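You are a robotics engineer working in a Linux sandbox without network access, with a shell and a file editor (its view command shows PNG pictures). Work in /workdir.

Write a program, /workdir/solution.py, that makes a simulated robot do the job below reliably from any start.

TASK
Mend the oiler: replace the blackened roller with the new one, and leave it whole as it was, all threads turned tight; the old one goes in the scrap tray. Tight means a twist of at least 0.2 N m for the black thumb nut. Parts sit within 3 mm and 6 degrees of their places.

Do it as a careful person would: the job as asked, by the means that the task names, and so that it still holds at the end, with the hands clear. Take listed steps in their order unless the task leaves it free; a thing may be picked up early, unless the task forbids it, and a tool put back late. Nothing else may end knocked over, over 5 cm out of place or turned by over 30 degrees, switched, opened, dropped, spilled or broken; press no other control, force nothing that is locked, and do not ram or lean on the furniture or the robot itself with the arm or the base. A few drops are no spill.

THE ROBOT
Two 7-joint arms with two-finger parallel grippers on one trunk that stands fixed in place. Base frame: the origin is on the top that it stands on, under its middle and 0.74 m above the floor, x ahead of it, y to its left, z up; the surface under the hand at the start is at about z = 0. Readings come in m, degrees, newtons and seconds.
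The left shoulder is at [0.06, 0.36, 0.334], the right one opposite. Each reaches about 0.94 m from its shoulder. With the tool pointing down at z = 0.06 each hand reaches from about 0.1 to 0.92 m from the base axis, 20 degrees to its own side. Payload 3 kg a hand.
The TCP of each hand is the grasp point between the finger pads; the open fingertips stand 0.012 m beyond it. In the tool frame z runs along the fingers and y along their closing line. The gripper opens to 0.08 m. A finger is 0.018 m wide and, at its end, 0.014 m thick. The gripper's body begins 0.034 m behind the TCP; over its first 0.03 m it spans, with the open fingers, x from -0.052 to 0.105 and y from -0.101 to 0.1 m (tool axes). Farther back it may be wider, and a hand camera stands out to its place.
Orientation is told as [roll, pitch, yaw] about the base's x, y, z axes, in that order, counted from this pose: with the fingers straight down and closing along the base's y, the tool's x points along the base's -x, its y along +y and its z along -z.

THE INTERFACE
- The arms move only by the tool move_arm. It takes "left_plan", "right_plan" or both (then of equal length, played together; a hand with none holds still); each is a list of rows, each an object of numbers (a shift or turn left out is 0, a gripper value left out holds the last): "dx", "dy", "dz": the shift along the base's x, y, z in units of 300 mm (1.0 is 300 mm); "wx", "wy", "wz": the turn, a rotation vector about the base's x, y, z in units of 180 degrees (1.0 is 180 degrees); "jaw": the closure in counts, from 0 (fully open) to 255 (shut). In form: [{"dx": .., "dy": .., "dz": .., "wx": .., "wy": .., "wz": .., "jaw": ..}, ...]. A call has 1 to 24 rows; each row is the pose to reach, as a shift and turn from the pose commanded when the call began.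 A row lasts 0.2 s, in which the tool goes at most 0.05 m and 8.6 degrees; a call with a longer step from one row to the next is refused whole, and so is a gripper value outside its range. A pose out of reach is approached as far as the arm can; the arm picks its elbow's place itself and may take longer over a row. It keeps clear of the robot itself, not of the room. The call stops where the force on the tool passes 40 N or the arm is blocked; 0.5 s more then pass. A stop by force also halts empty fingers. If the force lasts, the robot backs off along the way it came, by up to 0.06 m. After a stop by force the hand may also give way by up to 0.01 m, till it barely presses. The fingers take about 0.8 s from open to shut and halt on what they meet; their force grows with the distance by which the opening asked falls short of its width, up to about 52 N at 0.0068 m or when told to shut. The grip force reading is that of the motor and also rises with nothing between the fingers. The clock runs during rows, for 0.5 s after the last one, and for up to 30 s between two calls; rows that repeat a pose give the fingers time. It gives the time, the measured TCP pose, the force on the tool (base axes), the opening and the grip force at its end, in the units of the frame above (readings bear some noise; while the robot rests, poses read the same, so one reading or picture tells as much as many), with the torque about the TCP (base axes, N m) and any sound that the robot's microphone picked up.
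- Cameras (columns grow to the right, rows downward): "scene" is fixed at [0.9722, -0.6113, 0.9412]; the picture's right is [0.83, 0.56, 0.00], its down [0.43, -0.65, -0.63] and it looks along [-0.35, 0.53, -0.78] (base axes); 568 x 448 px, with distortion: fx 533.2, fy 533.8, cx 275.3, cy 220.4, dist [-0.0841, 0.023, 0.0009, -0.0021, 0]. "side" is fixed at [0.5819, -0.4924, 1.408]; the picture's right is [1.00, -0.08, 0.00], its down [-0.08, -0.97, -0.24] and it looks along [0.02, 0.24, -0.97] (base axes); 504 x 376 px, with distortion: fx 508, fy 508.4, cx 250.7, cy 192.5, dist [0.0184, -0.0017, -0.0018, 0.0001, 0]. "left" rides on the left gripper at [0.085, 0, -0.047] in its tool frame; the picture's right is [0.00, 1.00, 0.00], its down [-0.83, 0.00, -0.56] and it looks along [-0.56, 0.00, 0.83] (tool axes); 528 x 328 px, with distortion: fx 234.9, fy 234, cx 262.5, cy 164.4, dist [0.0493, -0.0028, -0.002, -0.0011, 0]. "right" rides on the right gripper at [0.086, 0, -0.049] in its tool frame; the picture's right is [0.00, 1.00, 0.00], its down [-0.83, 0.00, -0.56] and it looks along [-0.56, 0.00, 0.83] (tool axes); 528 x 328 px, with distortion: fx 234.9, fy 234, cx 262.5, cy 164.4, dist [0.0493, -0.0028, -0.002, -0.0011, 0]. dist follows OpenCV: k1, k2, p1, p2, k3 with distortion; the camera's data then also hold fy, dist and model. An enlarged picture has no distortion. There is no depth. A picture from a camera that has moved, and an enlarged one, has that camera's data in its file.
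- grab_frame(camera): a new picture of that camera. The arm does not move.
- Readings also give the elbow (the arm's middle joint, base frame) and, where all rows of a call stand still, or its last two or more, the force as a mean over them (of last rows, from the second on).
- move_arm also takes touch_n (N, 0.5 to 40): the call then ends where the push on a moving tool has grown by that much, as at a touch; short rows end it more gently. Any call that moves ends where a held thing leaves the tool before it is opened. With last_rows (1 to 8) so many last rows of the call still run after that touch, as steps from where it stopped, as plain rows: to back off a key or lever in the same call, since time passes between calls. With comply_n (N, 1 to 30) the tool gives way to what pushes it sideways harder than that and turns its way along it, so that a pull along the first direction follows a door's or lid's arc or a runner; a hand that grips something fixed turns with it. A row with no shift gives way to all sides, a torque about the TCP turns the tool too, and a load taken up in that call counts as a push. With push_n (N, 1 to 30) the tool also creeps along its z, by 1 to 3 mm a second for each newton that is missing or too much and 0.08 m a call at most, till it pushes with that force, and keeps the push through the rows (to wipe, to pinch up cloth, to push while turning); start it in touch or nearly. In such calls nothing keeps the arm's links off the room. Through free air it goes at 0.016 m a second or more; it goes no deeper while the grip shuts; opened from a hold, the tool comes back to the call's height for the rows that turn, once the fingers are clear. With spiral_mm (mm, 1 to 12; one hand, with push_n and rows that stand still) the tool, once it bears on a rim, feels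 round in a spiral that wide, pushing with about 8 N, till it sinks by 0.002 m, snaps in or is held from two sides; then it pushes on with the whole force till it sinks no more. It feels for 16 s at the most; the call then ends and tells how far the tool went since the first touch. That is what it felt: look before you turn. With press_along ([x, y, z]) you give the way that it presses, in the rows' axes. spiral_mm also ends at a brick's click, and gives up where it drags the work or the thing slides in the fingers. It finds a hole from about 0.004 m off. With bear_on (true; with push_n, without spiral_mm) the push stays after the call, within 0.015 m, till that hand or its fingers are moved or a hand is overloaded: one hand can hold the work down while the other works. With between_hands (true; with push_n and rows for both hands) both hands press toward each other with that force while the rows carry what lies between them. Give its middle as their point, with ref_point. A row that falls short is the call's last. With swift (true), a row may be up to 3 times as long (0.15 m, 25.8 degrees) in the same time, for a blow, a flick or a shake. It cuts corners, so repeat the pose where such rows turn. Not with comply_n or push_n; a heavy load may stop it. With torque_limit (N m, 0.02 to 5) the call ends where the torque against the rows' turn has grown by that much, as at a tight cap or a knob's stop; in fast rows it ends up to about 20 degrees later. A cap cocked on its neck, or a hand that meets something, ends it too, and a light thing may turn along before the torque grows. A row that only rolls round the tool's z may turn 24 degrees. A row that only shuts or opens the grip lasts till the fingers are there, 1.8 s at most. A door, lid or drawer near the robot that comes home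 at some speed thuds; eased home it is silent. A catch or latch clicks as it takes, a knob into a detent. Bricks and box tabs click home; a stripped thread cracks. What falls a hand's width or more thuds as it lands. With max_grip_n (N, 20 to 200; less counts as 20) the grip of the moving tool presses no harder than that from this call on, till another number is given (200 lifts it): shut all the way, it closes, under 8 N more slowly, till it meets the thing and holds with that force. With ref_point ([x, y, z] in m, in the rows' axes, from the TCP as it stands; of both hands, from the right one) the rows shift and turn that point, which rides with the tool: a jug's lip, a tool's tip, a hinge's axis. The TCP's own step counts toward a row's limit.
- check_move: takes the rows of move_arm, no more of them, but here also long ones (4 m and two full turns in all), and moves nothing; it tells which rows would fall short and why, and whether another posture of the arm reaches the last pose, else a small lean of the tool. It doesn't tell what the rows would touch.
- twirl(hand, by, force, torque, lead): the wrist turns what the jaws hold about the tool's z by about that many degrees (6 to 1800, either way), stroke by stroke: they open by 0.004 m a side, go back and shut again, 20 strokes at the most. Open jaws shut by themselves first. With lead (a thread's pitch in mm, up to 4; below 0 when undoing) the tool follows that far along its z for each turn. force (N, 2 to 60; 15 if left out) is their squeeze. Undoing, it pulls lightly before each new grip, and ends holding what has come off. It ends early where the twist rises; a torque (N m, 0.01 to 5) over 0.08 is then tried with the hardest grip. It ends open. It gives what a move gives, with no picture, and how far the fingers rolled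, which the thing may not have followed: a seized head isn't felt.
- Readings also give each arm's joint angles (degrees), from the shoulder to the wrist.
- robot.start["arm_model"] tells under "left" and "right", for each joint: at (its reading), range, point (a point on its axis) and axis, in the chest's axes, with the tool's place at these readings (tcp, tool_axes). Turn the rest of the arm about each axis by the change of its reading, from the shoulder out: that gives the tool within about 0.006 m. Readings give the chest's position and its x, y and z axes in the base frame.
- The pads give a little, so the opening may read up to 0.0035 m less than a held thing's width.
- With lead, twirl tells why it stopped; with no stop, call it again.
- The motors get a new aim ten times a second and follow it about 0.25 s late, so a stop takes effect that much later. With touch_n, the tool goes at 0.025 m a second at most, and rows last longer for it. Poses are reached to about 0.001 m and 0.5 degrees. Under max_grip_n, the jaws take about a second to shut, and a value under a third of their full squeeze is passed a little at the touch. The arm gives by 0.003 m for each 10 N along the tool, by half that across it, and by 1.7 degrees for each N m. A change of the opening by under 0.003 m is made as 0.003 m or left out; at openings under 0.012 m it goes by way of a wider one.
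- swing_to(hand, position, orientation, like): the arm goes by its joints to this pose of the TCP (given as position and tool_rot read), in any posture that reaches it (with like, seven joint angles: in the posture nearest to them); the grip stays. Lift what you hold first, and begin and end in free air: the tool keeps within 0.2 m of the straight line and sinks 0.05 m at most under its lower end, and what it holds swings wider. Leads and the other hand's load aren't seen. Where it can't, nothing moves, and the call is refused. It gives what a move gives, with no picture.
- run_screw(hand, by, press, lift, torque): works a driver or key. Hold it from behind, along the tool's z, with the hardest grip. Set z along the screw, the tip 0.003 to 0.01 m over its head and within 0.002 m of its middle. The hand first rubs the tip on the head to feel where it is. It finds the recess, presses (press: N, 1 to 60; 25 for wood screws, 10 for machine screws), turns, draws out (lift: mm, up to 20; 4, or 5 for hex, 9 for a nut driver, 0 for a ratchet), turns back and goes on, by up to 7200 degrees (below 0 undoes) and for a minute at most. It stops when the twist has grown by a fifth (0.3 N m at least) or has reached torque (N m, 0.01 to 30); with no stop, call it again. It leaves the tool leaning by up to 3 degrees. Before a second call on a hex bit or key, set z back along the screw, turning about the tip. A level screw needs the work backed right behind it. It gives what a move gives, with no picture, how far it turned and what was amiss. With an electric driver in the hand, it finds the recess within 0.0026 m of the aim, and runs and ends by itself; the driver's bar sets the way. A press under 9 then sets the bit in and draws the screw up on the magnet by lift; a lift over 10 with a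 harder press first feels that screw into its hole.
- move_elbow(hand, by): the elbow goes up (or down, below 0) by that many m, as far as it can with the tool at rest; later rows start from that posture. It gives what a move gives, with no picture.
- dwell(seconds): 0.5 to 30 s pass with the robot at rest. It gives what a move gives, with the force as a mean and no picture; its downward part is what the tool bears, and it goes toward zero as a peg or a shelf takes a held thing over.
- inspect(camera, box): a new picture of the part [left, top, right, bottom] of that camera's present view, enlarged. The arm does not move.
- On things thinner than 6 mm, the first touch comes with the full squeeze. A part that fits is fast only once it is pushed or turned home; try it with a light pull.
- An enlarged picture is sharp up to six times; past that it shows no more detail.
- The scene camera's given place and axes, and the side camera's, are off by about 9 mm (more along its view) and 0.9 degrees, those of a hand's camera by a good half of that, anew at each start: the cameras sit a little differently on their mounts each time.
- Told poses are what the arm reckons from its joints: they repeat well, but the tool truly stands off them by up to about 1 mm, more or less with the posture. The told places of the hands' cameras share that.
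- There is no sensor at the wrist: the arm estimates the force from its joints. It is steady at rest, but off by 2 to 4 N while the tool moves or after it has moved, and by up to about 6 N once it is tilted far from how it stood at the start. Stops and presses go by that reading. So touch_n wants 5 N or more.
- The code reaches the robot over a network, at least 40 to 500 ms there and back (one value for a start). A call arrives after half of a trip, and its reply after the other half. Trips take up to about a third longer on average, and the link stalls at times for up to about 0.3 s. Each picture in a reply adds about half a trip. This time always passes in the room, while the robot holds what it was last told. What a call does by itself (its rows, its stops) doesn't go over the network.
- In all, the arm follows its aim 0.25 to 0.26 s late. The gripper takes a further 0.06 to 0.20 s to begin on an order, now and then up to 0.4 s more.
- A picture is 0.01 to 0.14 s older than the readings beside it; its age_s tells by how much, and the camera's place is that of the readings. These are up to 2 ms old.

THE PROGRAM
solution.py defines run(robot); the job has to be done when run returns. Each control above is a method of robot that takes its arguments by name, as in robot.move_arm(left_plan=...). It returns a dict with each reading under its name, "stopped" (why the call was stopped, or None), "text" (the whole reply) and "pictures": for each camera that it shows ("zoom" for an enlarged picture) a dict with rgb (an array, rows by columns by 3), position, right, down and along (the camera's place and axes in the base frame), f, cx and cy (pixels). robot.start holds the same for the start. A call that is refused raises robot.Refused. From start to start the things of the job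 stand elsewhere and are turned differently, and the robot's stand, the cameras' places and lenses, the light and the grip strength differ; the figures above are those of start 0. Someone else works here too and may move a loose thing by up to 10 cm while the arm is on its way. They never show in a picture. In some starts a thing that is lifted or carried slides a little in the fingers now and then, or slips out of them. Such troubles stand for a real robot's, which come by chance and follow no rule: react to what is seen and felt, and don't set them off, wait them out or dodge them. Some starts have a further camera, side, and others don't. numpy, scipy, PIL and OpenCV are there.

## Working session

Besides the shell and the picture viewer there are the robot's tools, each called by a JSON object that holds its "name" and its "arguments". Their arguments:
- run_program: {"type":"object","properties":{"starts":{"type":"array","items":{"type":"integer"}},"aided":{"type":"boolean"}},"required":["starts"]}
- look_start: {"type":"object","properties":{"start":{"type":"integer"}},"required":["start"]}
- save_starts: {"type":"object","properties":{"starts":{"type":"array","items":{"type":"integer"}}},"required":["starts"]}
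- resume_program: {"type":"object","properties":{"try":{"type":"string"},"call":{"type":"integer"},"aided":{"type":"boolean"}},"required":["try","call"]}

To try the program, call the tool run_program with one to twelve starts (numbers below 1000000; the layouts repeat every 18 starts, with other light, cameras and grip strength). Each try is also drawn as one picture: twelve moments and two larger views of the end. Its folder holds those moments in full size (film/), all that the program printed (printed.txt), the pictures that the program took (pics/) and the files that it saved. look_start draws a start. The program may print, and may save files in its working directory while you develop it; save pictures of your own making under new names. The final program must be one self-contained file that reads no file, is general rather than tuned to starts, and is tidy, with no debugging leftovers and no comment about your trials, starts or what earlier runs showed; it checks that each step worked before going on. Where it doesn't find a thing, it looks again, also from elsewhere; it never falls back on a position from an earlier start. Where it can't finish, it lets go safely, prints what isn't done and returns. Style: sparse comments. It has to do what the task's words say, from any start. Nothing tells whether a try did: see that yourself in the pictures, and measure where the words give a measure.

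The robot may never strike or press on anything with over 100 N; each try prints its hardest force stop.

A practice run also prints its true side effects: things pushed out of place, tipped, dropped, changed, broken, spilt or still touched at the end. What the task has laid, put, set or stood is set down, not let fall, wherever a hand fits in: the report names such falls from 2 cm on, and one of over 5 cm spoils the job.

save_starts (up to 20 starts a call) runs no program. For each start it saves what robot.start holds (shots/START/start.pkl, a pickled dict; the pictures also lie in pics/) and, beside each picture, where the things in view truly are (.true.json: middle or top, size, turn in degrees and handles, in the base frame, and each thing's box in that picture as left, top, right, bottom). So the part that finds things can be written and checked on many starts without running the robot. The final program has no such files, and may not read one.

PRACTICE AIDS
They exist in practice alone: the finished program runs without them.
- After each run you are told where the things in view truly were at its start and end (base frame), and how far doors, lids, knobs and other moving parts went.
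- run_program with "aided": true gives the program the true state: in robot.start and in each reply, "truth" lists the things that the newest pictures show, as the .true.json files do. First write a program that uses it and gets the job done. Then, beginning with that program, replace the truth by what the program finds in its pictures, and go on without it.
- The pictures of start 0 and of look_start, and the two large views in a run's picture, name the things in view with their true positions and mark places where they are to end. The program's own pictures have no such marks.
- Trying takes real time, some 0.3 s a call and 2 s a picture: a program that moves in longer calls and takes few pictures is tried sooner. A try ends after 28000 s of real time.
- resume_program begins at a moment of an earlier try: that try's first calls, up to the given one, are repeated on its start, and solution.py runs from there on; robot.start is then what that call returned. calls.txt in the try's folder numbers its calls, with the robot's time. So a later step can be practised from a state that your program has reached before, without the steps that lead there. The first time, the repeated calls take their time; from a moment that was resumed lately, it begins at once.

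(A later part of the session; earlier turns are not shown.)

```bash
cd /workdir; head -c 29000 src/f_job.py
```

```text
# ---------------------------------------------------------------- what is known of the bench

class Bench:
    """The things of the job, where they are, and the looking that keeps this up to date."""

    def __init__(self, robot):
        self.robot = robot
        self.arms = {side: Arm(robot, side) for side in ('left', 'right')}
        self.arm = self.oiler = self.table = self.wood = None
        self.mount = np.eye(4)
        self.snags = []                        # poses on the way to which the hand has met something unseen
        self.held, self.hold = None, None      # the part in the hand, and its pose in the hand's frame
        self.old, self.new = roller('blackened roller', SOOT), roller('new roller', WHITE)
        self.upper, self.wick, self.bridge = roller('yellow roller', YELLOW), wick_bar(), bridge()
        self.nuts = [thumb_nut('first'), thumb_nut('second')]
        self.tray = Part('scrap tray', RED, TRAY, (0.099, 0.054), 0.024)
        self.parts = [self.old, self.new, self.upper, self.wick, self.bridge, *self.nuts, self.tray]

    def things(self, *but):
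        """The shapes and poses of what is known to stand about."""
        return [(FRAME, self.oiler)] + [(p.shape, p.pose) for p in self.parts if p.pose is not None and p not in but]

    def obstacles(self, centre, radius, known=None, but=None):
        """The tops of all that stands near a place; the oiler and the known part count by their shapes alone."""
        tops = self.table.tops()
        for shape, pose in [(BASE, self.oiler)] + ([(known.shape, known.pose)] if known else []):
            into = inverse(flattened(pose))
            outline, points = corners(shape, into @ pose)[:, :2], apply(into, tops)[:, :2]
            tops = tops[((points < outline.min(0) - 0.017) | (points > outline.max(0) + 0.017)).any(1)]
        tops = np.vstack([tops, *(wires(*thing) for thing in self.things(but))])
        return tops[norm(tops[:, :2] - centre[:2], axis=1) < radius]

    def travel(self, goal, height=CARRY):
        """Brings the hand over a goal, high enough for it and its load, and higher past anything tall."""
        arm = self.arm
        load = corners(self.held.shape, self.hold) if self.held else np.zeros((1, 3))
        hang = max(pose[2, 3] - min(underside(pose), apply(pose, load)[:, 2].min()) for pose in arm.path(goal))
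        top = max(corners(*thing)[:, 2].max() for thing in self.things())
        goal = at_height(goal, max(height, top + hang + 0.008))
        arm.rise(goal[2, 3])
        gaps = self.table.distance_to_tall([pose[:3, 3] for pose in arm.path(goal)])
        if gaps.min() < min(0.14, gaps[0], gaps[-1]) - 0.01 and goal[2, 3] < HIGH:
            arm.rise(HIGH)
            arm.go(at_height(goal, HIGH))
        arm.go(goal)

    def look(self):
        arm = self.arm
        view = View(self.robot.grab_frame(camera=arm.side)['pictures'][arm.side], self.mount, self.wood)
        return view.without(fingers(arm.opening), arm.pose)

    def circle(self, centre, height):
        """Four views of a place, from all round."""
        arm, views = self.arm, []
        outward = centre - arm.shoulder[:2]
        place = arm.shoulder[:2] + outward * np.clip(norm(outward), 0.36, 0.72) / norm(outward)
        if self.table.distance_to_tall([place])[0] < 0.13:
            height = max(height, 0.3)
        for twist in sorted((-135, -45, 45, 135), reverse=bool(arm.twist(arm.pose) > 0)):
            self.travel(arm.twisted(place, twist), height)
            views.append(self.look())
        return views

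    def unknown(self, view, wanted=None):
        """The view without the things whose places are known, save the one that is wanted."""
        for shape, pose in self.things(wanted):
            view = view.without(shape, pose, 5)
        return view.without(self.held.shape, self.arm.pose @ self.hold, 21) if self.held else view

    def use_arm(self, side):
        if self.arm is not self.arms[side]:
            idle = self.arms['left' if side == 'right' else 'right']
            idle.rise(HIGH + 0.05)
            idle.go(frame((0.38, 0.5 * idle.sign, 0.45)))
            self.arm = self.arms[side]
            self.arm.grip(0.08)
        self.arm.rise(HIGH)

    def find_oiler(self):
        scan = [(x, y) for x in (0.6, 0.4) for y in (-0.15, 0.15, -0.4, 0.4)]
        for place in [*blue_places(self.robot.start['pictures'].values())][:3] + scan:
            for _ in range(2):
                self.use_arm('left' if place[1] > 0 else 'right')
                self.arm.go(self.arm.twisted((*place, HIGH), -45))
                views = [self.look()]
                pose, support = best_of(
                    fit(views, WHOLE, at_height(guess, 0), spread_of((0.015, 0.015, 0.012), (0, 0, 6)))
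                    for guess, _ in patches(views, STEEL, (0.07, 0.028), [0.1], place, 0.2, 3))
                if support < 0.55:
                    break
                place = pose[:2, 3]
                if place[1] * self.arm.sign > -0.03:
                    return flattened(pose)
        raise Mishap('the oiler was not found')

    def survey(self):
        """Looks at the oiler from all round, which gives its pose and the true place of the hand's camera."""
        rough, views, guesses = self.find_oiler(), [], []
        for twist, ahead, aside, height in ((-135, 0.02, 0.05, HIGH), (-45, 0.02, -0.05, HIGH), (45, 0.02, 0.05, HIGH),
                                            (135, 0.02, -0.05, HIGH), (135, 0, 0.03, 0.21), (45, 0.02, -0.03, 0.21),
                                            (-45, 0, 0.03, 0.21), (-135, 0.02, -0.03, 0.21)):
            self.arm.go(self.arm.twisted((*rough[:2, 3], height), twist) @ frame((-ahead, aside)))
            view = self.look()
            guess, support = fit([view], WHOLE, rough, spread_of((0.018, 0.018, 0.012), (0, 0, 3)), 5)
            if support > 0.55:
                views.append(view)
                guesses.append(guess)
        if len(views) < 4:
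            raise Mishap('the oiler was not seen clearly')
        oiler, mount, support = calibrate(views, WHOLE, guesses)
        if support < 0.55:
            raise Mishap('the views of the oiler do not agree')
        self.oiler, self.mount, self.wood = oiler, mount, np.median([view.wood for view in views], 0)
        places = [(0, 0, z) for z in (0.015, 0.015, 0.045, 0.075, POST_TOP)] + [(*stud, 0.1) for stud in STUDS]
        for part, place in zip(self.parts, places):
            part.seat = oiler @ frame(place)
            part.pose = None if part is self.new else part.seat
        self.table = Table(oiler[:2, 3])
        missing = [part for part in (self.tray, self.new) if not self.recognise(part, views[:4], oiler[:2, 3], 0.5)]
        for view in views[:4]:
            self.table.update(self.unknown(view), overview=True)
        for part in missing:
            self.locate(part)
        return True

    def recognise(self, part, views, centre, radius):
        """Takes the best sighting of a part on the table as its pose, if it is good enough."""
        pose, quality = best_of(seen for view in views for seen in find(self.unknown(view, part), part, centre, radius))
        if quality < (0.56 if part is self.tray else 0.66):
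            return False
        part.pose = flattened(pose)
        return True

    def confirm(self, part, view, enough):
        """Measures a part anew where it is thought to stand; false if it should be seen there but is not."""
        view = view.behind(self.things(part, self.tray))
        if view.sees(wires(part.shape, part.pose)).mean() < 0.4:
            return True
        spread = spread_of((0.004, 0.004, 0), (0, 0, 0 if part in self.nuts else 2))
        pose, support = fit([view], part.shape, part.pose, spread)
        if support > enough:
            part.pose = pose
        return support > enough

    def apart(self, part, views):
        """The views without the other things that have the part's colour."""
        for other in self.parts:
            if other is not part and other.colour is part.colour and other.pose is not None:
                points = corners(other.shape)
                hull = box(*zip(points.min(0), points.max(0)))
                views = [view.without([hull], other.pose, 7) for view in views]
        return views

    def examine(self, part, centre):
        """Measures from close by how a part lies near a place, if it does."""
        things = self.things(part, self.tray)
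        views = [view.behind(things) for view in self.apart(part, self.circle(centre, 0.21))]
        guesses = [] if part.pose is None else [part.pose]
        for place, _ in patches(views, part.colour, part.patch, np.arange(0.005, 0.135, 0.005), centre, 0.14, 2):
            guesses += likely_poses(views, part, place)
        pose, support = identify(views, part, guesses + [part.seat] * (part not in self.nuts), things)
        if support < part.proof:
            return False
        part.place(pose)
        for view in views:
            self.table.update(self.unknown(view))
        return True

    def locate(self, part):
        """Looks for a part however it lies: where it was last, then from high up all round."""
        centres = [self.oiler[:2, 3] + (x, y * self.arm.sign) for x, y in ((0, 0), (0.15, 0.25), (-0.2, 0.25), (-0.2, -0.2))]
        if part.pose is not None:
            if part is not self.tray and self.examine(part, part.pose[:2, 3]):
                return
            centres.insert(0, part.pose[:2, 3])
        for centre in centres:
            views = self.circle(centre, HIGH)
            if part is self.tray:
                found = self.recognise(part, views, centre, 0.4)
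            else:
                spots = patches(self.apart(part, views), part.colour, part.patch, np.arange(0.01, 0.135, 0.01), centre, 0.35, 3)
                found = any(self.examine(part, place[:2, 3]) for place, _ in spots)
            if found:
                return
        raise Failure(f'the {part.name} was not found')

    def check_hold(self):
        """Measures how the held part sits in the fingers."""
        part, hand, views = self.held, self.arm.pose, [self.look()]
        shape = [Solid(apply(self.hold, solid.corners)) for solid in part.shape]
        turn = (1, 5, 8) if part is self.bridge else 0 if part in self.nuts and tilt_of(self.hold) < 3 else (0, 6, 1)
        for pitches, enough in (([0], 0.5), (range(-50, 51, 10), 0.6)):
            pose, support = best_of(fit(views, shape, hand @ turned(pitch=pitch), spread_of((0.007, 0.001, 0.007), turn), 5)
                                    for pitch in pitches)
            if support > enough:
                self.hold = inverse(hand) @ pose @ self.hold
                return


# ---------------------------------------------------------------- where to grip and where to lay things

class Planner(Bench):
    def margin(self, hand, opening, tops):
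        """The room that the hand has at a pose, or how well that pose and the way to it are in reach, if less."""
        above = backed(hand, 0.06)
        slack = min(self.arm.slack(hand), self.arm.slack(at_height(above, max(above[2, 3], CARRY))) + 0.005)
        return min(slack, clearance(hand, opening, tops)) if slack > 0 else slack - 0.02

    def snag_cost(self, hand):
        marks = ((0, 0.03, 0), (0, -0.03, 0), (0, 0, 0.05))
        return sum(0.03 * np.exp(-(norm(apply(hand, marks) - apply(snag, marks), axis=1).mean() / 0.025) ** 2)
                   for snag in self.snags)

    def best_goal(self, part, hold, goals, tops):
        """The hand's pose that brings a part held like this to one of the goals with most room, and that room."""
        hands = [goal @ inverse(hold) for goal in goals]
        steepest = STEEPEST if part is self.old else 6
        margins = [self.margin(hand, part.opening, tops) if tilt_of(hand) < steepest else -0.05 for hand in hands]
        best = np.argmax([min(margin, 0.006) - 1e-5 * k for k, margin in enumerate(margins)])
        return hands[best], margins[best]

    def goals(self, part):
        """Where a part may end, best first, and what stands round there."""
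        if part is self.old:
            goals = [self.tray.pose @ frame((x, 0, TRAY_FLOOR), yaw) for x in (0, -0.01, 0.01) for yaw in (0, 180)]
            return goals, self.obstacles(self.tray.pose[:2, 3], 0.2, self.tray)
        goals = [part.seat @ frame(yaw=yaw) for yaw in ((0, 180) if part is self.new else (0,))]
        return goals, wires(FRAME, self.oiler)

    def aim(self, part):
        """The hand's pose that brings the held part to its goal, or None if that takes another grip."""
        if part in self.nuts:
            hand = self.arm.twisted(part.seat[:3, 3], 135) @ frame(-self.hold[:3, 3])
            return lifted(hand, THREAD) if tilt_of(self.hold) < 3 else None
        hand, margin = self.best_goal(part, self.hold, *self.goals(part))
        return hand if margin > 0.001 else None

    def plan_grasp(self, part, for_good):
        tops = self.obstacles(part.pose[:2, 3], 0.17, part)
        goals = self.goals(part) if for_good and part not in self.nuts else None
        best, best_merit = None, -np.inf
        for grasp, cost in grasps(part):
            if best_merit > 0.06 - cost:
                break
            hand = part.pose @ grasp
            here = self.margin(hand, part.opening, tops)
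            there = self.best_goal(part, inverse(grasp), *goals)[1] if goals and here > -0.01 else 0.006 * (not goals)
            merit = 10 * min(here, 0.003) + np.clip(here, 0, 0.006) + 0.018 * (there > 0.002) + np.clip(there, -0.02, 0.006)
            merit -= cost + self.snag_cost(hand) + abs(self.arm.twist(hand) - self.arm.twist(self.arm.pose)) / 2e5
            if merit > best_merit:
                best, best_merit = grasp, merit
        if best is None:
            raise Failure(f'the {part.name} cannot be gripped as it lies')
        return best

    def free_spot(self, part):
        """The hand's pose for laying the held part on bare table, with room for it and for taking it again."""
        arm, laid = self.arm, replace(part)
        down = laying(part, self.hold)[0]
        laid.place(down @ self.hold)
        again = [inverse(down) @ laid.pose @ grasp for grasp, _ in grasps(laid)[:2]] or [np.eye(4)]
        tops = self.obstacles(self.oiler[:2, 3], 0.8)
        anything = KDTree(tops[:, :2])
        low, high = corners(part.shape).min(0), corners(part.shape).max(0)
        feet = np.vstack([apply(self.hold, lattice(*map(np.linspace, low, high, (9, 4, 2)))),
                          [(0, side * (part.opening / 2 + 0.014), 0) for side in (-1, 1)]])
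        places = self.oiler[:3, 3] + lattice(*[np.arange(-0.42, 0.43, 0.015)] * 2, [0])
        places = places[places[:, 0] > 0.28]
        awkward = np.maximum(np.abs(norm(places[:, :2] - arm.shoulder[:2], axis=1) - 0.54) - 0.13, 0)
        cost = (0.06 * norm(places - self.oiler[:3, 3], axis=1) + 0.5 * awkward
                + 0.4 * np.maximum(0.2 - self.table.distance_to_tall(places), 0))
        options = []
        for turn in range(-135, 181, 45):
            hand = frame(yaw=yaw_of(arm.pose) + turn) @ down
            room = anything.query((places[:, None] + apply(hand, feet))[..., :2])[0].min(1)
            merit = np.minimum(room, 0.045 if laid.on_table else 0.09) + 2 * np.minimum(room, 0.03) - cost
            for k in np.flatnonzero(room > 0.008):
                pose = frame(places[k]) @ hand
                strain = abs(turn) / 30000 + max(abs(arm.twist(pose)) - 115, 0) / 500 + self.snag_cost(pose)
                options.append((strain - merit[k], pose))
        options.sort(key=lambda option: option[0])

        def roomy(pose, enough, spare):
            if self.margin(pose, 0, tops[:0]) < enough:
                return False
            near = tops[anything.query_ball_point(pose[:2, 3], 0.2)]
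            high = near[:, 2] > 0.05
            return clearance(pose, part.opening, near[high]) > enough and clearance(pose, part.opening, near[~high]) > spare

        for demands, regrips in (((0.02, 0.004), again), ((0.005, 0.001), again), ((0.005, 0.001), [np.eye(4)])):
            for _, hand in options:
                if roomy(hand, *demands) and any(roomy(hand @ regrip, *demands) for regrip in regrips):
                    return hand
        raise Failure(f'there is no room for the {part.name}')

    def cramped(self, part, hand):
        """Whether something high is in the way of this grasp, or it has been tried in vain."""
        tops = self.obstacles(part.pose[:2, 3], 0.17, part, part)
        return clearance(hand, part.opening, tops[tops[:, 2] > 0.04]) < -0.002 or self.snag_cost(hand) > 0.015

    def shifts(self, part, tops):
        """The shifts over the table that would leave more room for gripping a part, best first."""
        own, anything = wires(part.shape, part.pose), KDTree(tops[:, :2])
        hands = [part.pose @ grasp for grasp, _ in grasps(part)[::3]]
        shifts = [np.zeros(3)] + [frame(yaw=yaw_of(part.pose) + turn)[:3, 0] * length
                                  for turn in range(0, 360, 90 if part.long else 30) for length in (0.045, 0.07, 0.1)]
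        contacts = np.array([(anything.query((own + shift)[:, :2])[0] < 0.003).sum() for shift in shifts])
        room = [max((self.margin(frame(shift) @ hand, part.opening, tops) for hand in hands), default=0) for shift in shifts]
        merit = np.minimum(room, 0.02) - 0.02 * norm(shifts, axis=1)
        return [shifts[k] for k in np.argsort(-merit) if merit[k] > merit[0] + 0.003 and contacts[k] <= contacts[0]]

    def plan_shove(self, part):
        """The pose from which the shut fingers push a part into the open, and the shift; None if there is none."""
        middle, own = apply(part.pose, (0, 0, part.middle)), wires(part.shape, part.pose)
        tops = self.obstacles(middle, 0.3, part, part)
        styles = lattice((0.003, 0.006, 0.009, 0.012), (0, -0.007, 0.007), (0, -10, 15, -20, 30, -28, 45), range(0, 360, 45))
        for shift in self.shifts(part, tops):
            way = frame(middle[:2], np.degrees(np.arctan2(shift[1], shift[0])))
            for gap, aside, lean, yaw in styles:
                hand = way @ frame((0, aside), yaw) @ turned(pitch=lean)
                hand = lifted(hand, own[:, 2].min() + gap - underside(hand))
                backs = (frame(-back * way[:3, 0]) @ hand for back in np.arange(0, 0.3, 0.005))
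                start = next(pose for pose in backs if clearance(pose, 0, own) > 0.004)
                if norm(start - hand) > 0.01 and self.snag_cost(start) < 0.01 and all(
                        self.margin(frame(share * shift) @ start, 0, tops) > 0.002 for share in np.linspace(0, 1, 11)):
                    return start, shift
        return None


# ---------------------------------------------------------------- the job

class Job(Planner):
    def approach(self, part, for_good):
        """Brings the hand over a part, looking at it on the way; gives the grasp."""
        grasp = self.plan_grasp(part, for_good)
        if part.on_table:
            self.travel(backed(part.pose @ grasp, 0.06))
            view = self.look()
            if self.confirm(part, view, 0.6):
                self.table.update(self.unknown(view))
            else:
                self.locate(part)
            grasp = self.plan_grasp(part, for_good)
        return grasp

    def hover(self, hand, opening, part):
        """Brings the fingers close over a pose at a part, but clear of all; gives the gap."""
        tops = self.obstacles(hand[:2, 3], 0.17, part)
        gap = next((gap for gap in np.arange(0.04, 0.14, 0.01) if clearance(backed(hand, gap), opening, tops) > 0.015), 0.14)
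        self.travel(backed(hand, gap))
        self.arm.grip(opening)
        self.arm.go(backed(hand, gap))
        return gap

    def descend(self, hand, gap):
        arm = self.arm
        if not (arm.settle(backed(hand, gap)) and arm.lower(hand[2, 3], up=hand[:3, 2])):
            self.snags.append(hand)
            arm.go(backed(hand, gap))
            raise Mishap('the fingers did not get all the way down')

    def shove(self, part, hand, shift):
        arm = self.arm
        gap = self.hover(hand, 0, part)
        self.descend(hand, gap)
        self.snags.append(hand)
        arm.play([arm.row(shift * share) for share in np.linspace(0.05, 1, 20)], touch_n=12)
        part.pose = frame(arm.pose[:2, 3] - hand[:2, 3]) @ part.pose
        arm.go(backed(frame(-0.008 * shift / norm(shift)) @ arm.pose, 0.003))
        arm.go(backed(arm.pose, gap))

    def take(self, part, for_good):
        arm = self.arm
        grasp = self.approach(part, for_good)
        low = corners(part.shape, part.pose)[:, 2].min() < 0.012
        if low and self.cramped(part, part.pose @ grasp) and (push := self.plan_shove(part)):
            self.shove(part, *push)
            raise Mishap(f'the {part.name} first had to be pushed into the open')
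        gap = self.hover(part.pose @ grasp, part.opening, part)
        if part.on_table and not self.confirm(part, self.look(), 0.45):
            raise Mishap(f'the {part.name} is no longer seen in its place')
        self.descend(part.pose @ grasp, gap)
        arm.grip(0)
        if not part.width - (0.004 if tilt_of(grasp) < STEEPEST else 0.014) < arm.opening < part.width + 0.003:
            self.snags.append(part.pose @ grasp)
            raise Mishap(f'the fingers missed the {part.name}')
        hold = inverse(arm.pose) @ part.pose
        self.lift(part, frame((0, -apply(hold, (0, 0, part.middle))[1])) @ hold)

    def unscrew(self, nut):
        arm = self.arm
        hand = lifted(arm.twisted(nut.seat[:3, 3], -135), nut.grasp)
        self.reach_round(hand)
        for stroke in range(14):
            arm.spin(0, 270, LEAD)
            if abs(arm.opening - nut.width) > 0.003:
                raise Mishap(f'the fingers missed the {nut.name}')
            if stroke >= 7:
                before = arm.height
                arm.play([arm.row((0, 0, 0.003))] * 2)
                if arm.height > before + 0.0015:
                    return self.lift(nut, frame((0, 0, -nut.grasp)))
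                arm.play([arm.row((0, 0, -0.003))])
            arm.spin(LOOSE, -270)
        raise Failure(f'the {nut.name} does not come off')

    def reach_round(self, hand):
        """Brings the open fingers down round a nut on its stud."""
        self.travel(hand)
        self.arm.grip(LOOSE + 0.002)
        self.arm.settle(lifted(hand, 0.03))
        if not self.arm.lower(hand[2, 3]):
            raise Mishap('the hand met something on its way to the stud')

    def lift(self, part, hold):
        self.held, self.hold, part.pose = part, hold, None
        self.arm.load = self.arm.opening
        self.arm.rise()

    def pick(self, part, for_good):
        if part in self.nuts and part.seated:
            self.unscrew(part)
        elif self.held is not part:
            self.take(part, for_good)

    def let_go(self):
        arm, part = self.arm, self.held
        part.pose, self.held, arm.load = arm.pose @ self.hold, None, None
        arm.grip(part.width + 0.009)
        arm.rise()

    def set_down(self, hand):
        self.arm.go(lifted(hand, 0.045))
        if not self.arm.lower(hand[2, 3], 0.002):
            self.snags.append(hand)
            raise Mishap(f'the {self.held.name} met something on its way down')
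        self.let_go()

    def park(self, part):
        hand = self.free_spot(part)
        self.travel(hand)
        self.check_hold()
        self.set_down(flattened(hand) @ laying(part, self.hold)[0])
        if tilt_of(part.pose) < 4:
            part.pose = flattened(part.pose)
        else:
            part.lost = True

    def scrap(self, part):
        arm, tray = self.arm, self.tray
        stands = [arm.twisted((*tray.pose[:2, 3], 0.22), twist) @ frame((-0.02, aside))
                  for twist in range(-135, 136, 15) for aside in (-0.15, 0.15)]
        tops = self.obstacles(tray.pose[:2, 3], 0.4)
        self.travel(max(stands, key=lambda stand: min(self.margin(stand, part.opening, tops), 0.04)
                        - 0.1 * norm(stand[:2, 3] - self.oiler[:2, 3])), 0.22)
        if not self.recognise(tray, [self.look()], tray.pose[:2, 3], 0.25):
            self.locate(tray)
        if (hand := self.aim(part)) is not None:
            self.travel(hand)
            self.check_hold()
        if (hand := self.aim(part)) is not None:
            self.set_down(hand)
            pose, support = fit([self.look()], part.shape, part.pose, spread_of((0.008, 0.008, 0.002), (0, 0, 5)))
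            part.pose, part.lost = (pose, False) if support > 0.65 else (part.pose, True)

    def insert(self, part):
        """Lowers the held part into its slots or onto its studs."""
        arm, studs = self.arm, part is self.bridge or part in self.nuts
        entry = (STUD_TOP if studs else POST_TOP) + 0.008 - part.seat[2, 3] - THREAD * (part in self.nuts)
        hand = self.aim(part)
        self.travel(hand)
        arm.go(lifted(hand, entry))
        self.check_hold()
        if (hand := self.aim(part)) is None:
            return
        arm.settle(lifted(hand, entry))
        home = arm.lower(hand[2, 3], 0.002)
        if not home and studs:
            arm.feel_in()
            home = arm.lower(hand[2, 3], 0.002)
        if not home:
            raise Mishap(f'the {part.name} did not go in')
        self.let_go()
        part.pose = part.seat
        part.lost = self.seat_offset(part) is None

    def seat_offset(self, part):
        """How high over its seat a part is seen, or None if it is not seen there."""
        view = self.look() if part.seat[2, 3] >= POST_TOP else self.look().without(POSTS, self.oiler)
        spread = spread_of((0.001, 0.001, 0.008), 0) if part in self.nuts else spread_of(0.003, (0, 2, 2))
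        pose, support = fit([view], part.shape, part.seat, spread)
        return pose[2, 3] - part.seat[2, 3] if support > 0.52 else None

    def tighten(self, nut):
        """Runs a nut down its stud with a light grip, and turns on with a hard one until the fingers slip."""
        arm = self.arm
        over = lifted(arm.twisted(nut.seat[:3, 3], 135), nut.grasp)
        self.travel(over)
        offset = self.seat_offset(nut)
        if offset is None:
            nut.lost = True
            return False
        strokes = round(THREAD / LEAD) if offset > 0.0025 else 2
        self.reach_round(lifted(over, strokes * LEAD))
        for _ in range(strokes):
            arm.spin(nut.width - 0.002, -270, -LEAD)
            arm.spin(LOOSE, 270)
        arm.spin(nut.width - 0.002, -270)
        arm.spin(LOOSE, 200)
        idle = arm.resistance(LOOSE)
        twist = arm.resistance(0) - idle
        arm.grip(LOOSE)
        arm.rise()
        offset = self.seat_offset(nut)
        return twist > 0.12 and (offset is None or offset < 0.0025)

    def take_off(self, part):
        if part.on_table:
            return True
        self.pick(part, False)
        self.park(part)

    def throw_out(self, part):
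        if part.pose is not None and (np.abs(apply(inverse(self.tray.pose) @ part.pose, [
                (x, 0, 0.015) for x in (-0.072, 0.072)])) < (0.097, 0.052, 0.027)).all():
            return True
        self.pick(part, True)
        (self.park if self.aim(part) is None else self.scrap)(part)

    def put_in(self, part):
        if part.seated:
            return True
        self.pick(part, True)
        (self.park if self.aim(part) is None else self.insert)(part)

    def fasten(self, nut):
        return self.put_in(nut) and self.tighten(nut)

    def recover(self, part):
        if self.held and self.arm.slipped:
            part.pose, self.held, self.arm.load = self.arm.pose @ self.hold, None, None
        if not self.held:
            part.lost = not (part in self.nuts and part.seated)
            self.arm.grip(part.opening)
        self.arm.rise()

    def persist(self, step, part):
        """Repeats a step until it finds its work done."""
        troubled = False
        for _ in range(24):
            try:
                if troubled:
                    self.recover(part)
                    troubled = False
                if part.lost:
                    self.locate(part)
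                if step(part):
                    return
            except Mishap as mishap:
                print(f'Trying again: {mishap}')
                troubled = True
        raise Failure(f'too many tries with the {part.name}')

    def steps(self):
        stack = [self.upper, self.wick, self.bridge]
        return ([('take off', self.take_off, part) for part in self.nuts + stack[::-1]]
                + [('scrap', self.throw_out, self.old)]
                + [('put in', self.put_in, part) for part in [self.new] + stack]
                + [('fasten', self.fasten, nut) for nut in self.nuts[::-1]])

    def prepare(self):
        for 
```

```bash
cd /workdir; tail -c +28950 src/f_job.py; cat dev/hook.py dev/inject2.py dev/inject.py dev/ed.py dev/st.py dev/t_ex.py dev/t_tight.py dev/sum.sh dev/show.py
```

```text
f.nuts[::-1]])

    def prepare(self):
        for _ in range(3):
            try:
                return self.survey()
            except Mishap as mishap:
                print(f'Trying again: {mishap}')
        raise Failure('the oiler could not be measured')

    def withdraw(self):
        """Lays down what is still in the hand, and takes the hand away."""
        arm = self.arm
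        if self.held:
            with suppress(Mishap, Failure):
                self.park(self.held)
        if self.held:
            with suppress(Mishap):
                arm.lower(0.015)
        arm.load = None
        with suppress(Mishap):
            arm.grip(max(arm.opening, 0.042))
            arm.rise(0.3)


def run(robot):
    job = Job(robot)
    steps = job.steps()
    try:
        job.prepare()
        while steps:
            job.persist(*steps[0][1:])
            del steps[0]
    except Failure as failure:
        print(f'Stopped, as {failure}. Not done:', ', '.join(f'{verb} the {part.name}' for verb, _, part in steps))
    job.withdraw()


# ======== development hook
import pickle as _pk, traceback as _tb, sys as _sys, warnings as _w; _w.simplefilter("ignore", UserWarning)
_print = print
_REC = []
_STATE = dict(n=0, clock=0, truth={}, last=None)
def log(*a):
    with open('log.txt', 'a') as f: _print(*a, file=f)
def print(*a):
    log('PRINT', *a)
    _print(f"[{_STATE['n']} {_STATE['clock']}]", ' '.join(map(str, a)).replace('Trying again: ', '')[:90])
def _fmt(P): return np.r_[P[:3,3]*1000, Rotation.from_matrix(P[:3,:3]).as_euler('xyz',degrees=True)].round(1).tolist()
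def _where():
    return '>'.join(f.name for f in _tb.extract_stack()[:-2] if f.name[0] != '_' and (hasattr(Job, f.name) or hasattr(Arm, f.name))).replace('persist>','').replace('>play','')
class _Proxy:
    def __init__(s, robot): s.r = robot; s.start = robot.start; s.Refused = robot.Refused
    def __getattr__(s, name):
        def call(**kw):
            r = getattr(s.r, name)(**kw); _STATE['n'] += 1; _STATE['clock'] = r.get('clock') or _STATE['clock']
            h = kw.get('camera') or ('left' if 'left_plan' in kw else 'right' if 'right_plan' in kw else _STATE['last']); _STATE['last'] = h
            extra = [l[:150] for l in r['text'].split('\n') if any(w in l.lower() for w in ('sound', 'heard', 'short', 'microph', 'spiral', 'felt'))]
            if name == 'grab_frame': log(_STATE['n'], 'LOOK', _where())
            else: log(_STATE['n'], r.get('clock'), _where(), r.get(h+'_position'), r.get(h+'_tool_rot'), 'F', r.get(h+'_ft_force'), 'Tz', r.get(h+'_ft_torque',[0]*3)[2], 'op', r.get(h+'_opening'), r.get(h+'_finger_force'), 'J', [round(x) for x in r.get(h+'_joint angles',[])], ('STOP ' + r['stopped'][:160]) if r['stopped'] else '', *extra)
            if name == 'grab_frame':
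                pic = dict(r['pictures'][h]); pic['png'] = cv2.imencode('.png', np.ascontiguousarray(pic.pop('rgb')))[1]
                J = _STATE['job']
                _REC.append(dict(n=_STATE['n'], tag=_where(), pic=pic, truth=r.get('truth'), hand=h, read={k: v for k, v in J.arm.reading.items() if k.startswith(h)}, mount=J.mount, wood=J.wood, oiler=J.oiler, held=J.held and J.held.name, hold=J.hold, poses={p.name: p.pose for p in J.parts}))
                for t in r.get('truth') or []:
                    if 'centre' in t and 'nut' not in t['name']:
                        old = _STATE['truth'].get(t['name']); _STATE['truth'][t['name']] = t
                        if old and norm(np.subtract(old['centre'], t['centre'])) > 0.004 and any(w in t['name'] for w in ('tray', 'rest', 'leaflet')): log('   MOVED', t['name'], old['centre'], t['centre'])
                _STATE['now'] = r.get('truth') or []
            return r
        return call
def _err(part, pose):
    key = {'yellow roller': 'yellow upper', 'wick bar': 'wick'}.get(part.name, 'nut' if 'nut' in part.name else part.name)
    ts = [t for t in _STATE.get('now', []) if key in t['name'] and 'centre' in t]
    if not ts or pose is None: return ()
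    t = min(ts, key=lambda t: norm(np.subtract(t['centre'][:2], pose[:2,3])))
    c = apply(pose, (0, 0, t['size'][2]/2))
    return 'err', ((c - t['centre']) @ pose[:3,:3] * 1000).round(1).tolist(), round(float(wrap(yaw_of(pose)-t['yaw'], 180)), 1), 'true', t['centre'], t['tilt']
_fit = fit
def fit(views, shape, guess, spread, tries=3):
    p, q = _fit(views, shape, guess, spread, tries)
    if _sys._getframe(1).f_code.co_name not in ('find', '<listcomp>', '<genexpr>', 'identify'):
        part = _sys._getframe(1).f_locals.get('part')
        log('   FIT', _sys._getframe(1).f_code.co_name, part and part.name, round(q, 2), 'delta', _fmt(inverse(guess) @ p), *(isinstance(part, Part) and _err(part, p) or ()))
    return p, q
_find = find
def find(view, part, *a):
    out = list(_find(view, part, *a))
    log('   FIND', part.name, [(_fmt(p)[:3], round(float(q), 2)) for p, q in out], *(out and _err(part, max(out, key=lambda x: x[1])[0]) or ()))
    return out
_identify = identify
def identify(views, part, *a):
    p, q = _identify(views, part, *a); log('   IDENT', part.name, round(q, 2), _fmt(p), 'tilt', round(tilt_of(p)), *_err(part, p)); return p, q
_calibrate = calibrate
def calibrate(*a):
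    o = _calibrate(*a); log('   CAL', _fmt(o[0]), _fmt(o[1]), round(o[2], 2)); return o
def _wrap(cls, name, after):
    old = getattr(cls, name)
    def _new(s, *a):
        before = getattr(s, 'hold', None); out = old(s, *a); after(s, out, before, *a); return out
    setattr(cls, name, _new)
_wrap(Bench, 'check_hold', lambda s, o, b: log('   HOLD', s.held.name, 'SAME' if b is s.hold else _fmt(s.hold @ inverse(b)), *_err(s.held, s.arm.pose @ s.hold)))
_wrap(Planner, 'plan_grasp', lambda s, o, b, part, *a: log('   GRASP', part.name, _fmt(o), 'hand', _fmt(part.pose @ o)))
_wrap(Arm, 'resistance', lambda s, o, b, op: log('   TWIST', op, round(o, 2)))
_wrap(Bench, '__init__', lambda s, *a: _STATE.update(job=s))
_run = run
def run(robot):
    try: _run(_Proxy(robot))
    except Exception: _print(_tb.format_exc()[-500:]); log(_tb.format_exc())
    finally:
        _pk.dump(_REC, open('rec.pkl', 'wb')); _print('end', _STATE['n'], _STATE['clock'])
def _dump(s, name):
    d = {k: v for k, v in s.__dict__.items() if k in ('oiler', 'wood', 'mount', 'snags', 'hold')}
    _pk.dump(dict(d=d, side=s.arm.side, load=s.arm.load, held=s.held and s.held.name, height=s.table.height.astype(np.float16), parts={p.name: (p.pose, p.seat, p.lost) for p in s.parts}), open(name, 'wb'))
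_persist = Job.persist
def _persist2(s, step, part):
    k = [(f.__name__, p) for _, f, p in s.steps()].index((step.__name__, part))
    if k < _STATE.get('skip', 0): return
    log('STEP', k, part.name, step.__name__, 'call', _STATE['n']); _dump(s, f'state{k}.pkl'); _STATE['step'] = k
    try: return _persist(s, step, part)
    except Failure: _dump(s, 'stateF.pkl'); raise
Job.persist = _persist2
_locate = Bench.locate
def _locate2(s, part):
    log('LOCATE', part.name, 'call', _STATE['n']); _dump(s, f"stateL{_STATE['n']}.pkl"); return _locate(s, part)
Bench.locate = _locate2
def _load(s, path):
    S = _pk.load(open(path, 'rb')); s.__dict__.update(S['d']); s.arm = s.arms[S['side']]; s.arm.load = S['load']; s.table = Table(s.oiler[:2, 3])
    h = S['height'].astype(float); s.table.height = np.where(h > 0.2, Table.TALL, np.where(h > 0, Table.CLUTTER, 0))
    for p in s.parts:
        p.pose, p.seat, p.lost = S['parts'][p.name]
        if p.name == S['held']: s.held = p
def _resume(path, step):
    _STATE['skip'] = step; Job.prepare = lambda s: _load(s, path)
_wrap(Planner, 'plan_shove', lambda s, o, b, part: log('   SHOVE', part.name, o and (_fmt(o[0]), o[1].round(3).tolist())))
# ======== tight-place injection
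_DROP = dict(rng=None)
_lift = Job.lift
def _lift2(s, part, hold):
    rng = _DROP['rng'] = _DROP['rng'] or np.random.default_rng(int(abs(s.mount[0, 3]) * 1e7))
    _lift(s, part, hold)
    step = _STATE.get('step')
    if step in _DROP or rng.random() > _CHANCE.get(step, 0) or tilt_of(hold) > 5: return
    _DROP[step] = 1
    arm = s.arm
    others = s.obstacles(s.oiler[:2, 3], 0.4)
    near = KDTree(np.vstack([s.table.tops()[:0], *[wires(*t) for t in s.things()]])[:, :2])
    for _ in range(300):
        y = rng.choice([-1, 1]) * rng.uniform(0.052, 0.075 if part in s.nuts else 0.09)
        pose = s.oiler @ frame((rng.uniform(-0.025, 0.025), y), rng.uniform(-12, 12) + rng.choice([0, 180]))
        roll = rng.choice([0, 0, 40, -40]) if part is s.wick else 0
        hand = pose @ turned(roll=roll) @ inverse(s.hold)
        if near.query(wires(part.shape, pose)[:, :2])[0].min() > 0.003 and arm.slack(at_height(hand, 0.1)) > 0.005: break
    z = next(z for z in np.arange(0.02, 0.3, 0.005) if clearance(at_height(hand, z), part.opening, others) > 0.006 and underside(at_height(hand, z)) > 0.004)
    s.travel(hand); arm.go(at_height(hand, z))
    log('DROPPED', part.name, _fmt(inverse(s.oiler) @ arm.pose @ s.hold))
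    load, arm.load = arm.load, None
    arm.grip(part.opening); arm.play([arm.row()] * 3); arm.rise(); arm.grip(0); arm.load = load
    raise Mishap('injected')
Job.lift = _lift2
_CHANCE = {0: 0.3, 1: 0.3, 2: 0.3, 3: 0.3, 4: 0.2, 5: 0.4, 6: 0.2, 7: 0.7, 8: 0.8, 9: 0.4, 10: 0.4, 11: 0.3}
Job.tighten = lambda s, nut: True
# ======== drop injection
_play = Arm.play
_DROP = dict(left=None, rng=None)
def _play2(s, rows, **o):
    J = _STATE['job']
    if _DROP['left'] is not None and J.held is not None and 'dx' in rows[0] and not o:
        pts = np.array([[0, 0, 0]] + [[r.get(k, 0) * 0.3 for k in ('dx', 'dy', 'dz')] for r in rows])
        L = np.cumsum(norm(np.diff(pts, axis=0), axis=1))
        if L[-1] > _DROP['left']:
            k = int(np.argmax(L > _DROP['left'])); _DROP['left'] = None
            rows = [dict(r, **(s.jaw(J.held.width + 0.008) if i >= k else {})) for i, r in enumerate(rows[:k + 4])]
            log('DROPPED', J.held.name, 'row', k)
            _play(s, rows, **o); _play(s, [s.row()] * 3); s.grip(0)
            raise Mishap('injected')
        _DROP['left'] -= L[-1]
    return _play(s, rows, **o)
Arm.play = _play2
_lift = Job.lift
def _lift2(s, part, hold):
    rng = _DROP['rng'] = _DROP['rng'] or np.random.default_rng(int(abs(s.mount[0, 3]) * 1e7))
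    p = _CHANCE['nut' if part in s.nuts else 'roller' if part.shape is ROLLER else part.name.split()[0]]
    p /= 1 + 2 * _DROP.get(_STATE.get('step'), 0)
    _DROP['left'] = rng.uniform(0.02, 0.16) if rng.random() < p else None
    if _DROP['left']: _DROP[_STATE.get('step')] = _DROP.get(_STATE.get('step'), 0) + 1
    return _lift(s, part, hold)
Job.lift = _lift2
_CHANCE = dict(nut=0.4, roller=0.3, wick=0.7, bridge=0.7)
Job.tighten = lambda s, nut: True
def sub(path, old, new, count=1):
    path='/workdir/src/'+path if '/' not in path else path
    s=open(path).read(); assert old in s, (path, old[:70]); open(path,'w').write(s.replace(old,new,count))
def between(path, a, b, new):
    path='/workdir/src/'+path if '/' not in path else path
    s=open(path).read(); i=s.index(a); j=s.index(b,i) if b else len(s); open(path,'w').write(s[:i]+new+s[j:])
J,A,T,V,P,C='f_job.py','e_arm.py','d_table.py','c_view.py','b_parts.py','a_core.py'
import sys,time; sys.path.insert(0,'/workdir/dev')
from vis import *
def loadrec(run):
    R=pickle.load(open(run+'/rec.pkl','rb'))
    for r in R: r['pic']['rgb']=cv2.imdecode(r['pic']['png'],1)
    return R
def state(run,name,read=None):
    S=pickle.load(open(f'{run}/{name}.pkl','rb')); s=Job(type('F',(),dict(start=dict(read or {}))))
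    s.__dict__.update(S['d']); s.arm = s.arms[S['side']]; s.arm.load = S['load']; s.table = Table(s.oiler[:2, 3])
    h = S['height'].astype(float); s.table.height = np.where(h > 0.2, Table.TALL, np.where(h > 0, Table.CLUTTER, 0))
    for p in s.parts:
        p.pose, p.seat, p.lost = S['parts'][p.name]
        if p.name == S['held']: s.held = p
    return s
def mapim(J):
    h=J.table.height; im=np.dstack([np.where(h>0.2,255,np.where(h>0,110,30))]*3).astype(np.uint8).copy()
    for shape,pose in J.things():
        for so in shape:
            q=((apply(pose,so.samples[:,:3])[:,:2]-J.table.points[0,0,:2])/Table.CELL).astype(int).clip(0,len(h)-1); im[q[:,0],q[:,1]]=(255,0,0)
    return im[::-1,::-1].copy()
import sys,time,glob,os,re; sys.path.insert(0,'/workdir/dev')
from st import *
def cases(run):
    R=loadrec(run)
    for m in re.finditer(r'LOCATE (.*) call (\d+)',open(run+'/log.txt').read()):
        name,n=m.group(1),int(m.group(2))
        rs=[r for r in R if r['n']>n and 'examine' in r['tag']][:4]
        if len(rs)==4 and rs[0]['n']<n+8: yield name,n,rs
def truth_for(rs,name,near):
    key={'yellow roller':'yellow upper','wick bar':'wick'}.get(name,'nut' if 'nut' in name else name)
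    ts=[t for r in rs for t in r['truth'] or [] if key in t['name'] and 'centre' in t]
    return min(ts,key=lambda t:norm(np.subtract(t['centre'][:2],near[:2]))) if ts else None
if __name__=='__main__':
  want=sys.argv[1]
  for run in sys.argv[2:]:
    for name,n,rs in cases(run):
        if want not in name and want!=str(n): continue
        J=state(run,f'stateL{n}'); part=next(p for p in J.parts if p.name==name)
        J.circle=lambda *a:[mkview(r,J.mount,J.wood) for r in rs]; J.table.update=lambda *a:None
        import vis; out={}; _id=vis.identify
        def _new(*a):
            out['r']=_id(*a); return out['r']
        vis.identify=_new; t0=time.time(); J.examine(part,part.pose[:2,3]); vis.identify=_id
        p,q=out['r']; t=truth_for(rs,name,p[:,3])
        if t is None: print(run,n,name,'no truth',round(q,2)); continue
        c=apply(p,(0,0,t['size'][2]/2))
        print(f"{run[5:]} {n} {name[:6]} t{t['tilt']:3d} z{t['centre'][2]*1000:3.0f} -> tilt {tilt_of(p):3.0f} q {q:.2f} err {((c-t['centre'])*1000).round(1)} {np.round(fmt(p)[3:])}", round(time.time()-t0,1),flush=True)
import sys,time; sys.path.insert(0,'/workdir/dev')
from st import *
run,st,name=sys.argv[1:4]
R=loadrec(run); J=state(run,st,R[-1]['read']); J.snags=[]
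part=next(p for p in J.parts if p.name==name)
J.table.height[norm(J.table.points[...,:2]-J.oiler[:2,3],axis=2)<0.16]=0
for yaw in eval(sys.argv[4]):
  print('yaw',yaw)
  for y in eval(sys.argv[5]):
    row=[];t0=time.time()
    for x in (0,0.03,0.06):
        part.pose=J.oiler@frame((x,y),yaw); part.lost=False
        if overlap(wires(part.shape,part.pose),J.things(part))>0.0005: row.append('x'.ljust(44)); continue
        g=J.plan_grasp(part,True); h=part.pose@g
        m=J.margin(h,part.opening,J.obstacles(part.pose[:2,3],0.17,part)); s=''
        if J.cramped(part,h):
            p=J.plan_shove(part); s='NONE' if p is None else f"shove {(p[1][:2]@J.oiler[:2,:2]*1000).round()} l{tilt_of(p[0]):.0f} z{p[0][2,3]*1000:.0f}"
        row.append(f"m{m*1000:4.0f} l{tilt_of(h):3.0f} {s}".ljust(44))
    print(f'{y:6.3f}',''.join(row),round(time.time()-t0),flush=True)
#!/bin/bash
grep -E "STEP|FIT|FIND|CAL|MOVED|PRINT|STOP|sound|heard|IDENT|HOLD|GRASP|TWIST|LOCATE|SHOVE|DROP|spiral" $1/log.txt | grep -v "FIT survey" | sed -E 's/ (J|F) \[[^]]*\]//g; s/np.float64//g; s/stopped in row [0-9]+ \([a-z]+ hand\)://; s/; the commanded pose.*//; s/the force on the tool changed by as much as was asked/touch/' | cut -c1-${2:-190}
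import sys, pickle, cv2, numpy as np
R=pickle.load(open(sys.argv[1]+'/rec.pkl','rb'))
ns=[int(a) for a in sys.argv[2:]]
ims=[]
for r in R:
    if r['n'] in ns:
        im=cv2.imdecode(r['pic']['png'],1)[...,::-1].copy()
        cv2.putText(im,f"{r['n']} {r['tag'][-30:]}",(4,14),0,0.45,(0,0,255),1); ims.append(im)
while len(ims)%3 and len(ims)>3: ims.append(np.zeros_like(ims[0]))
rows=[np.hstack(ims[i:i+3]) for i in range(0,len(ims),3)]
cv2.imwrite('/tmp/a.png',np.vstack(rows))
```

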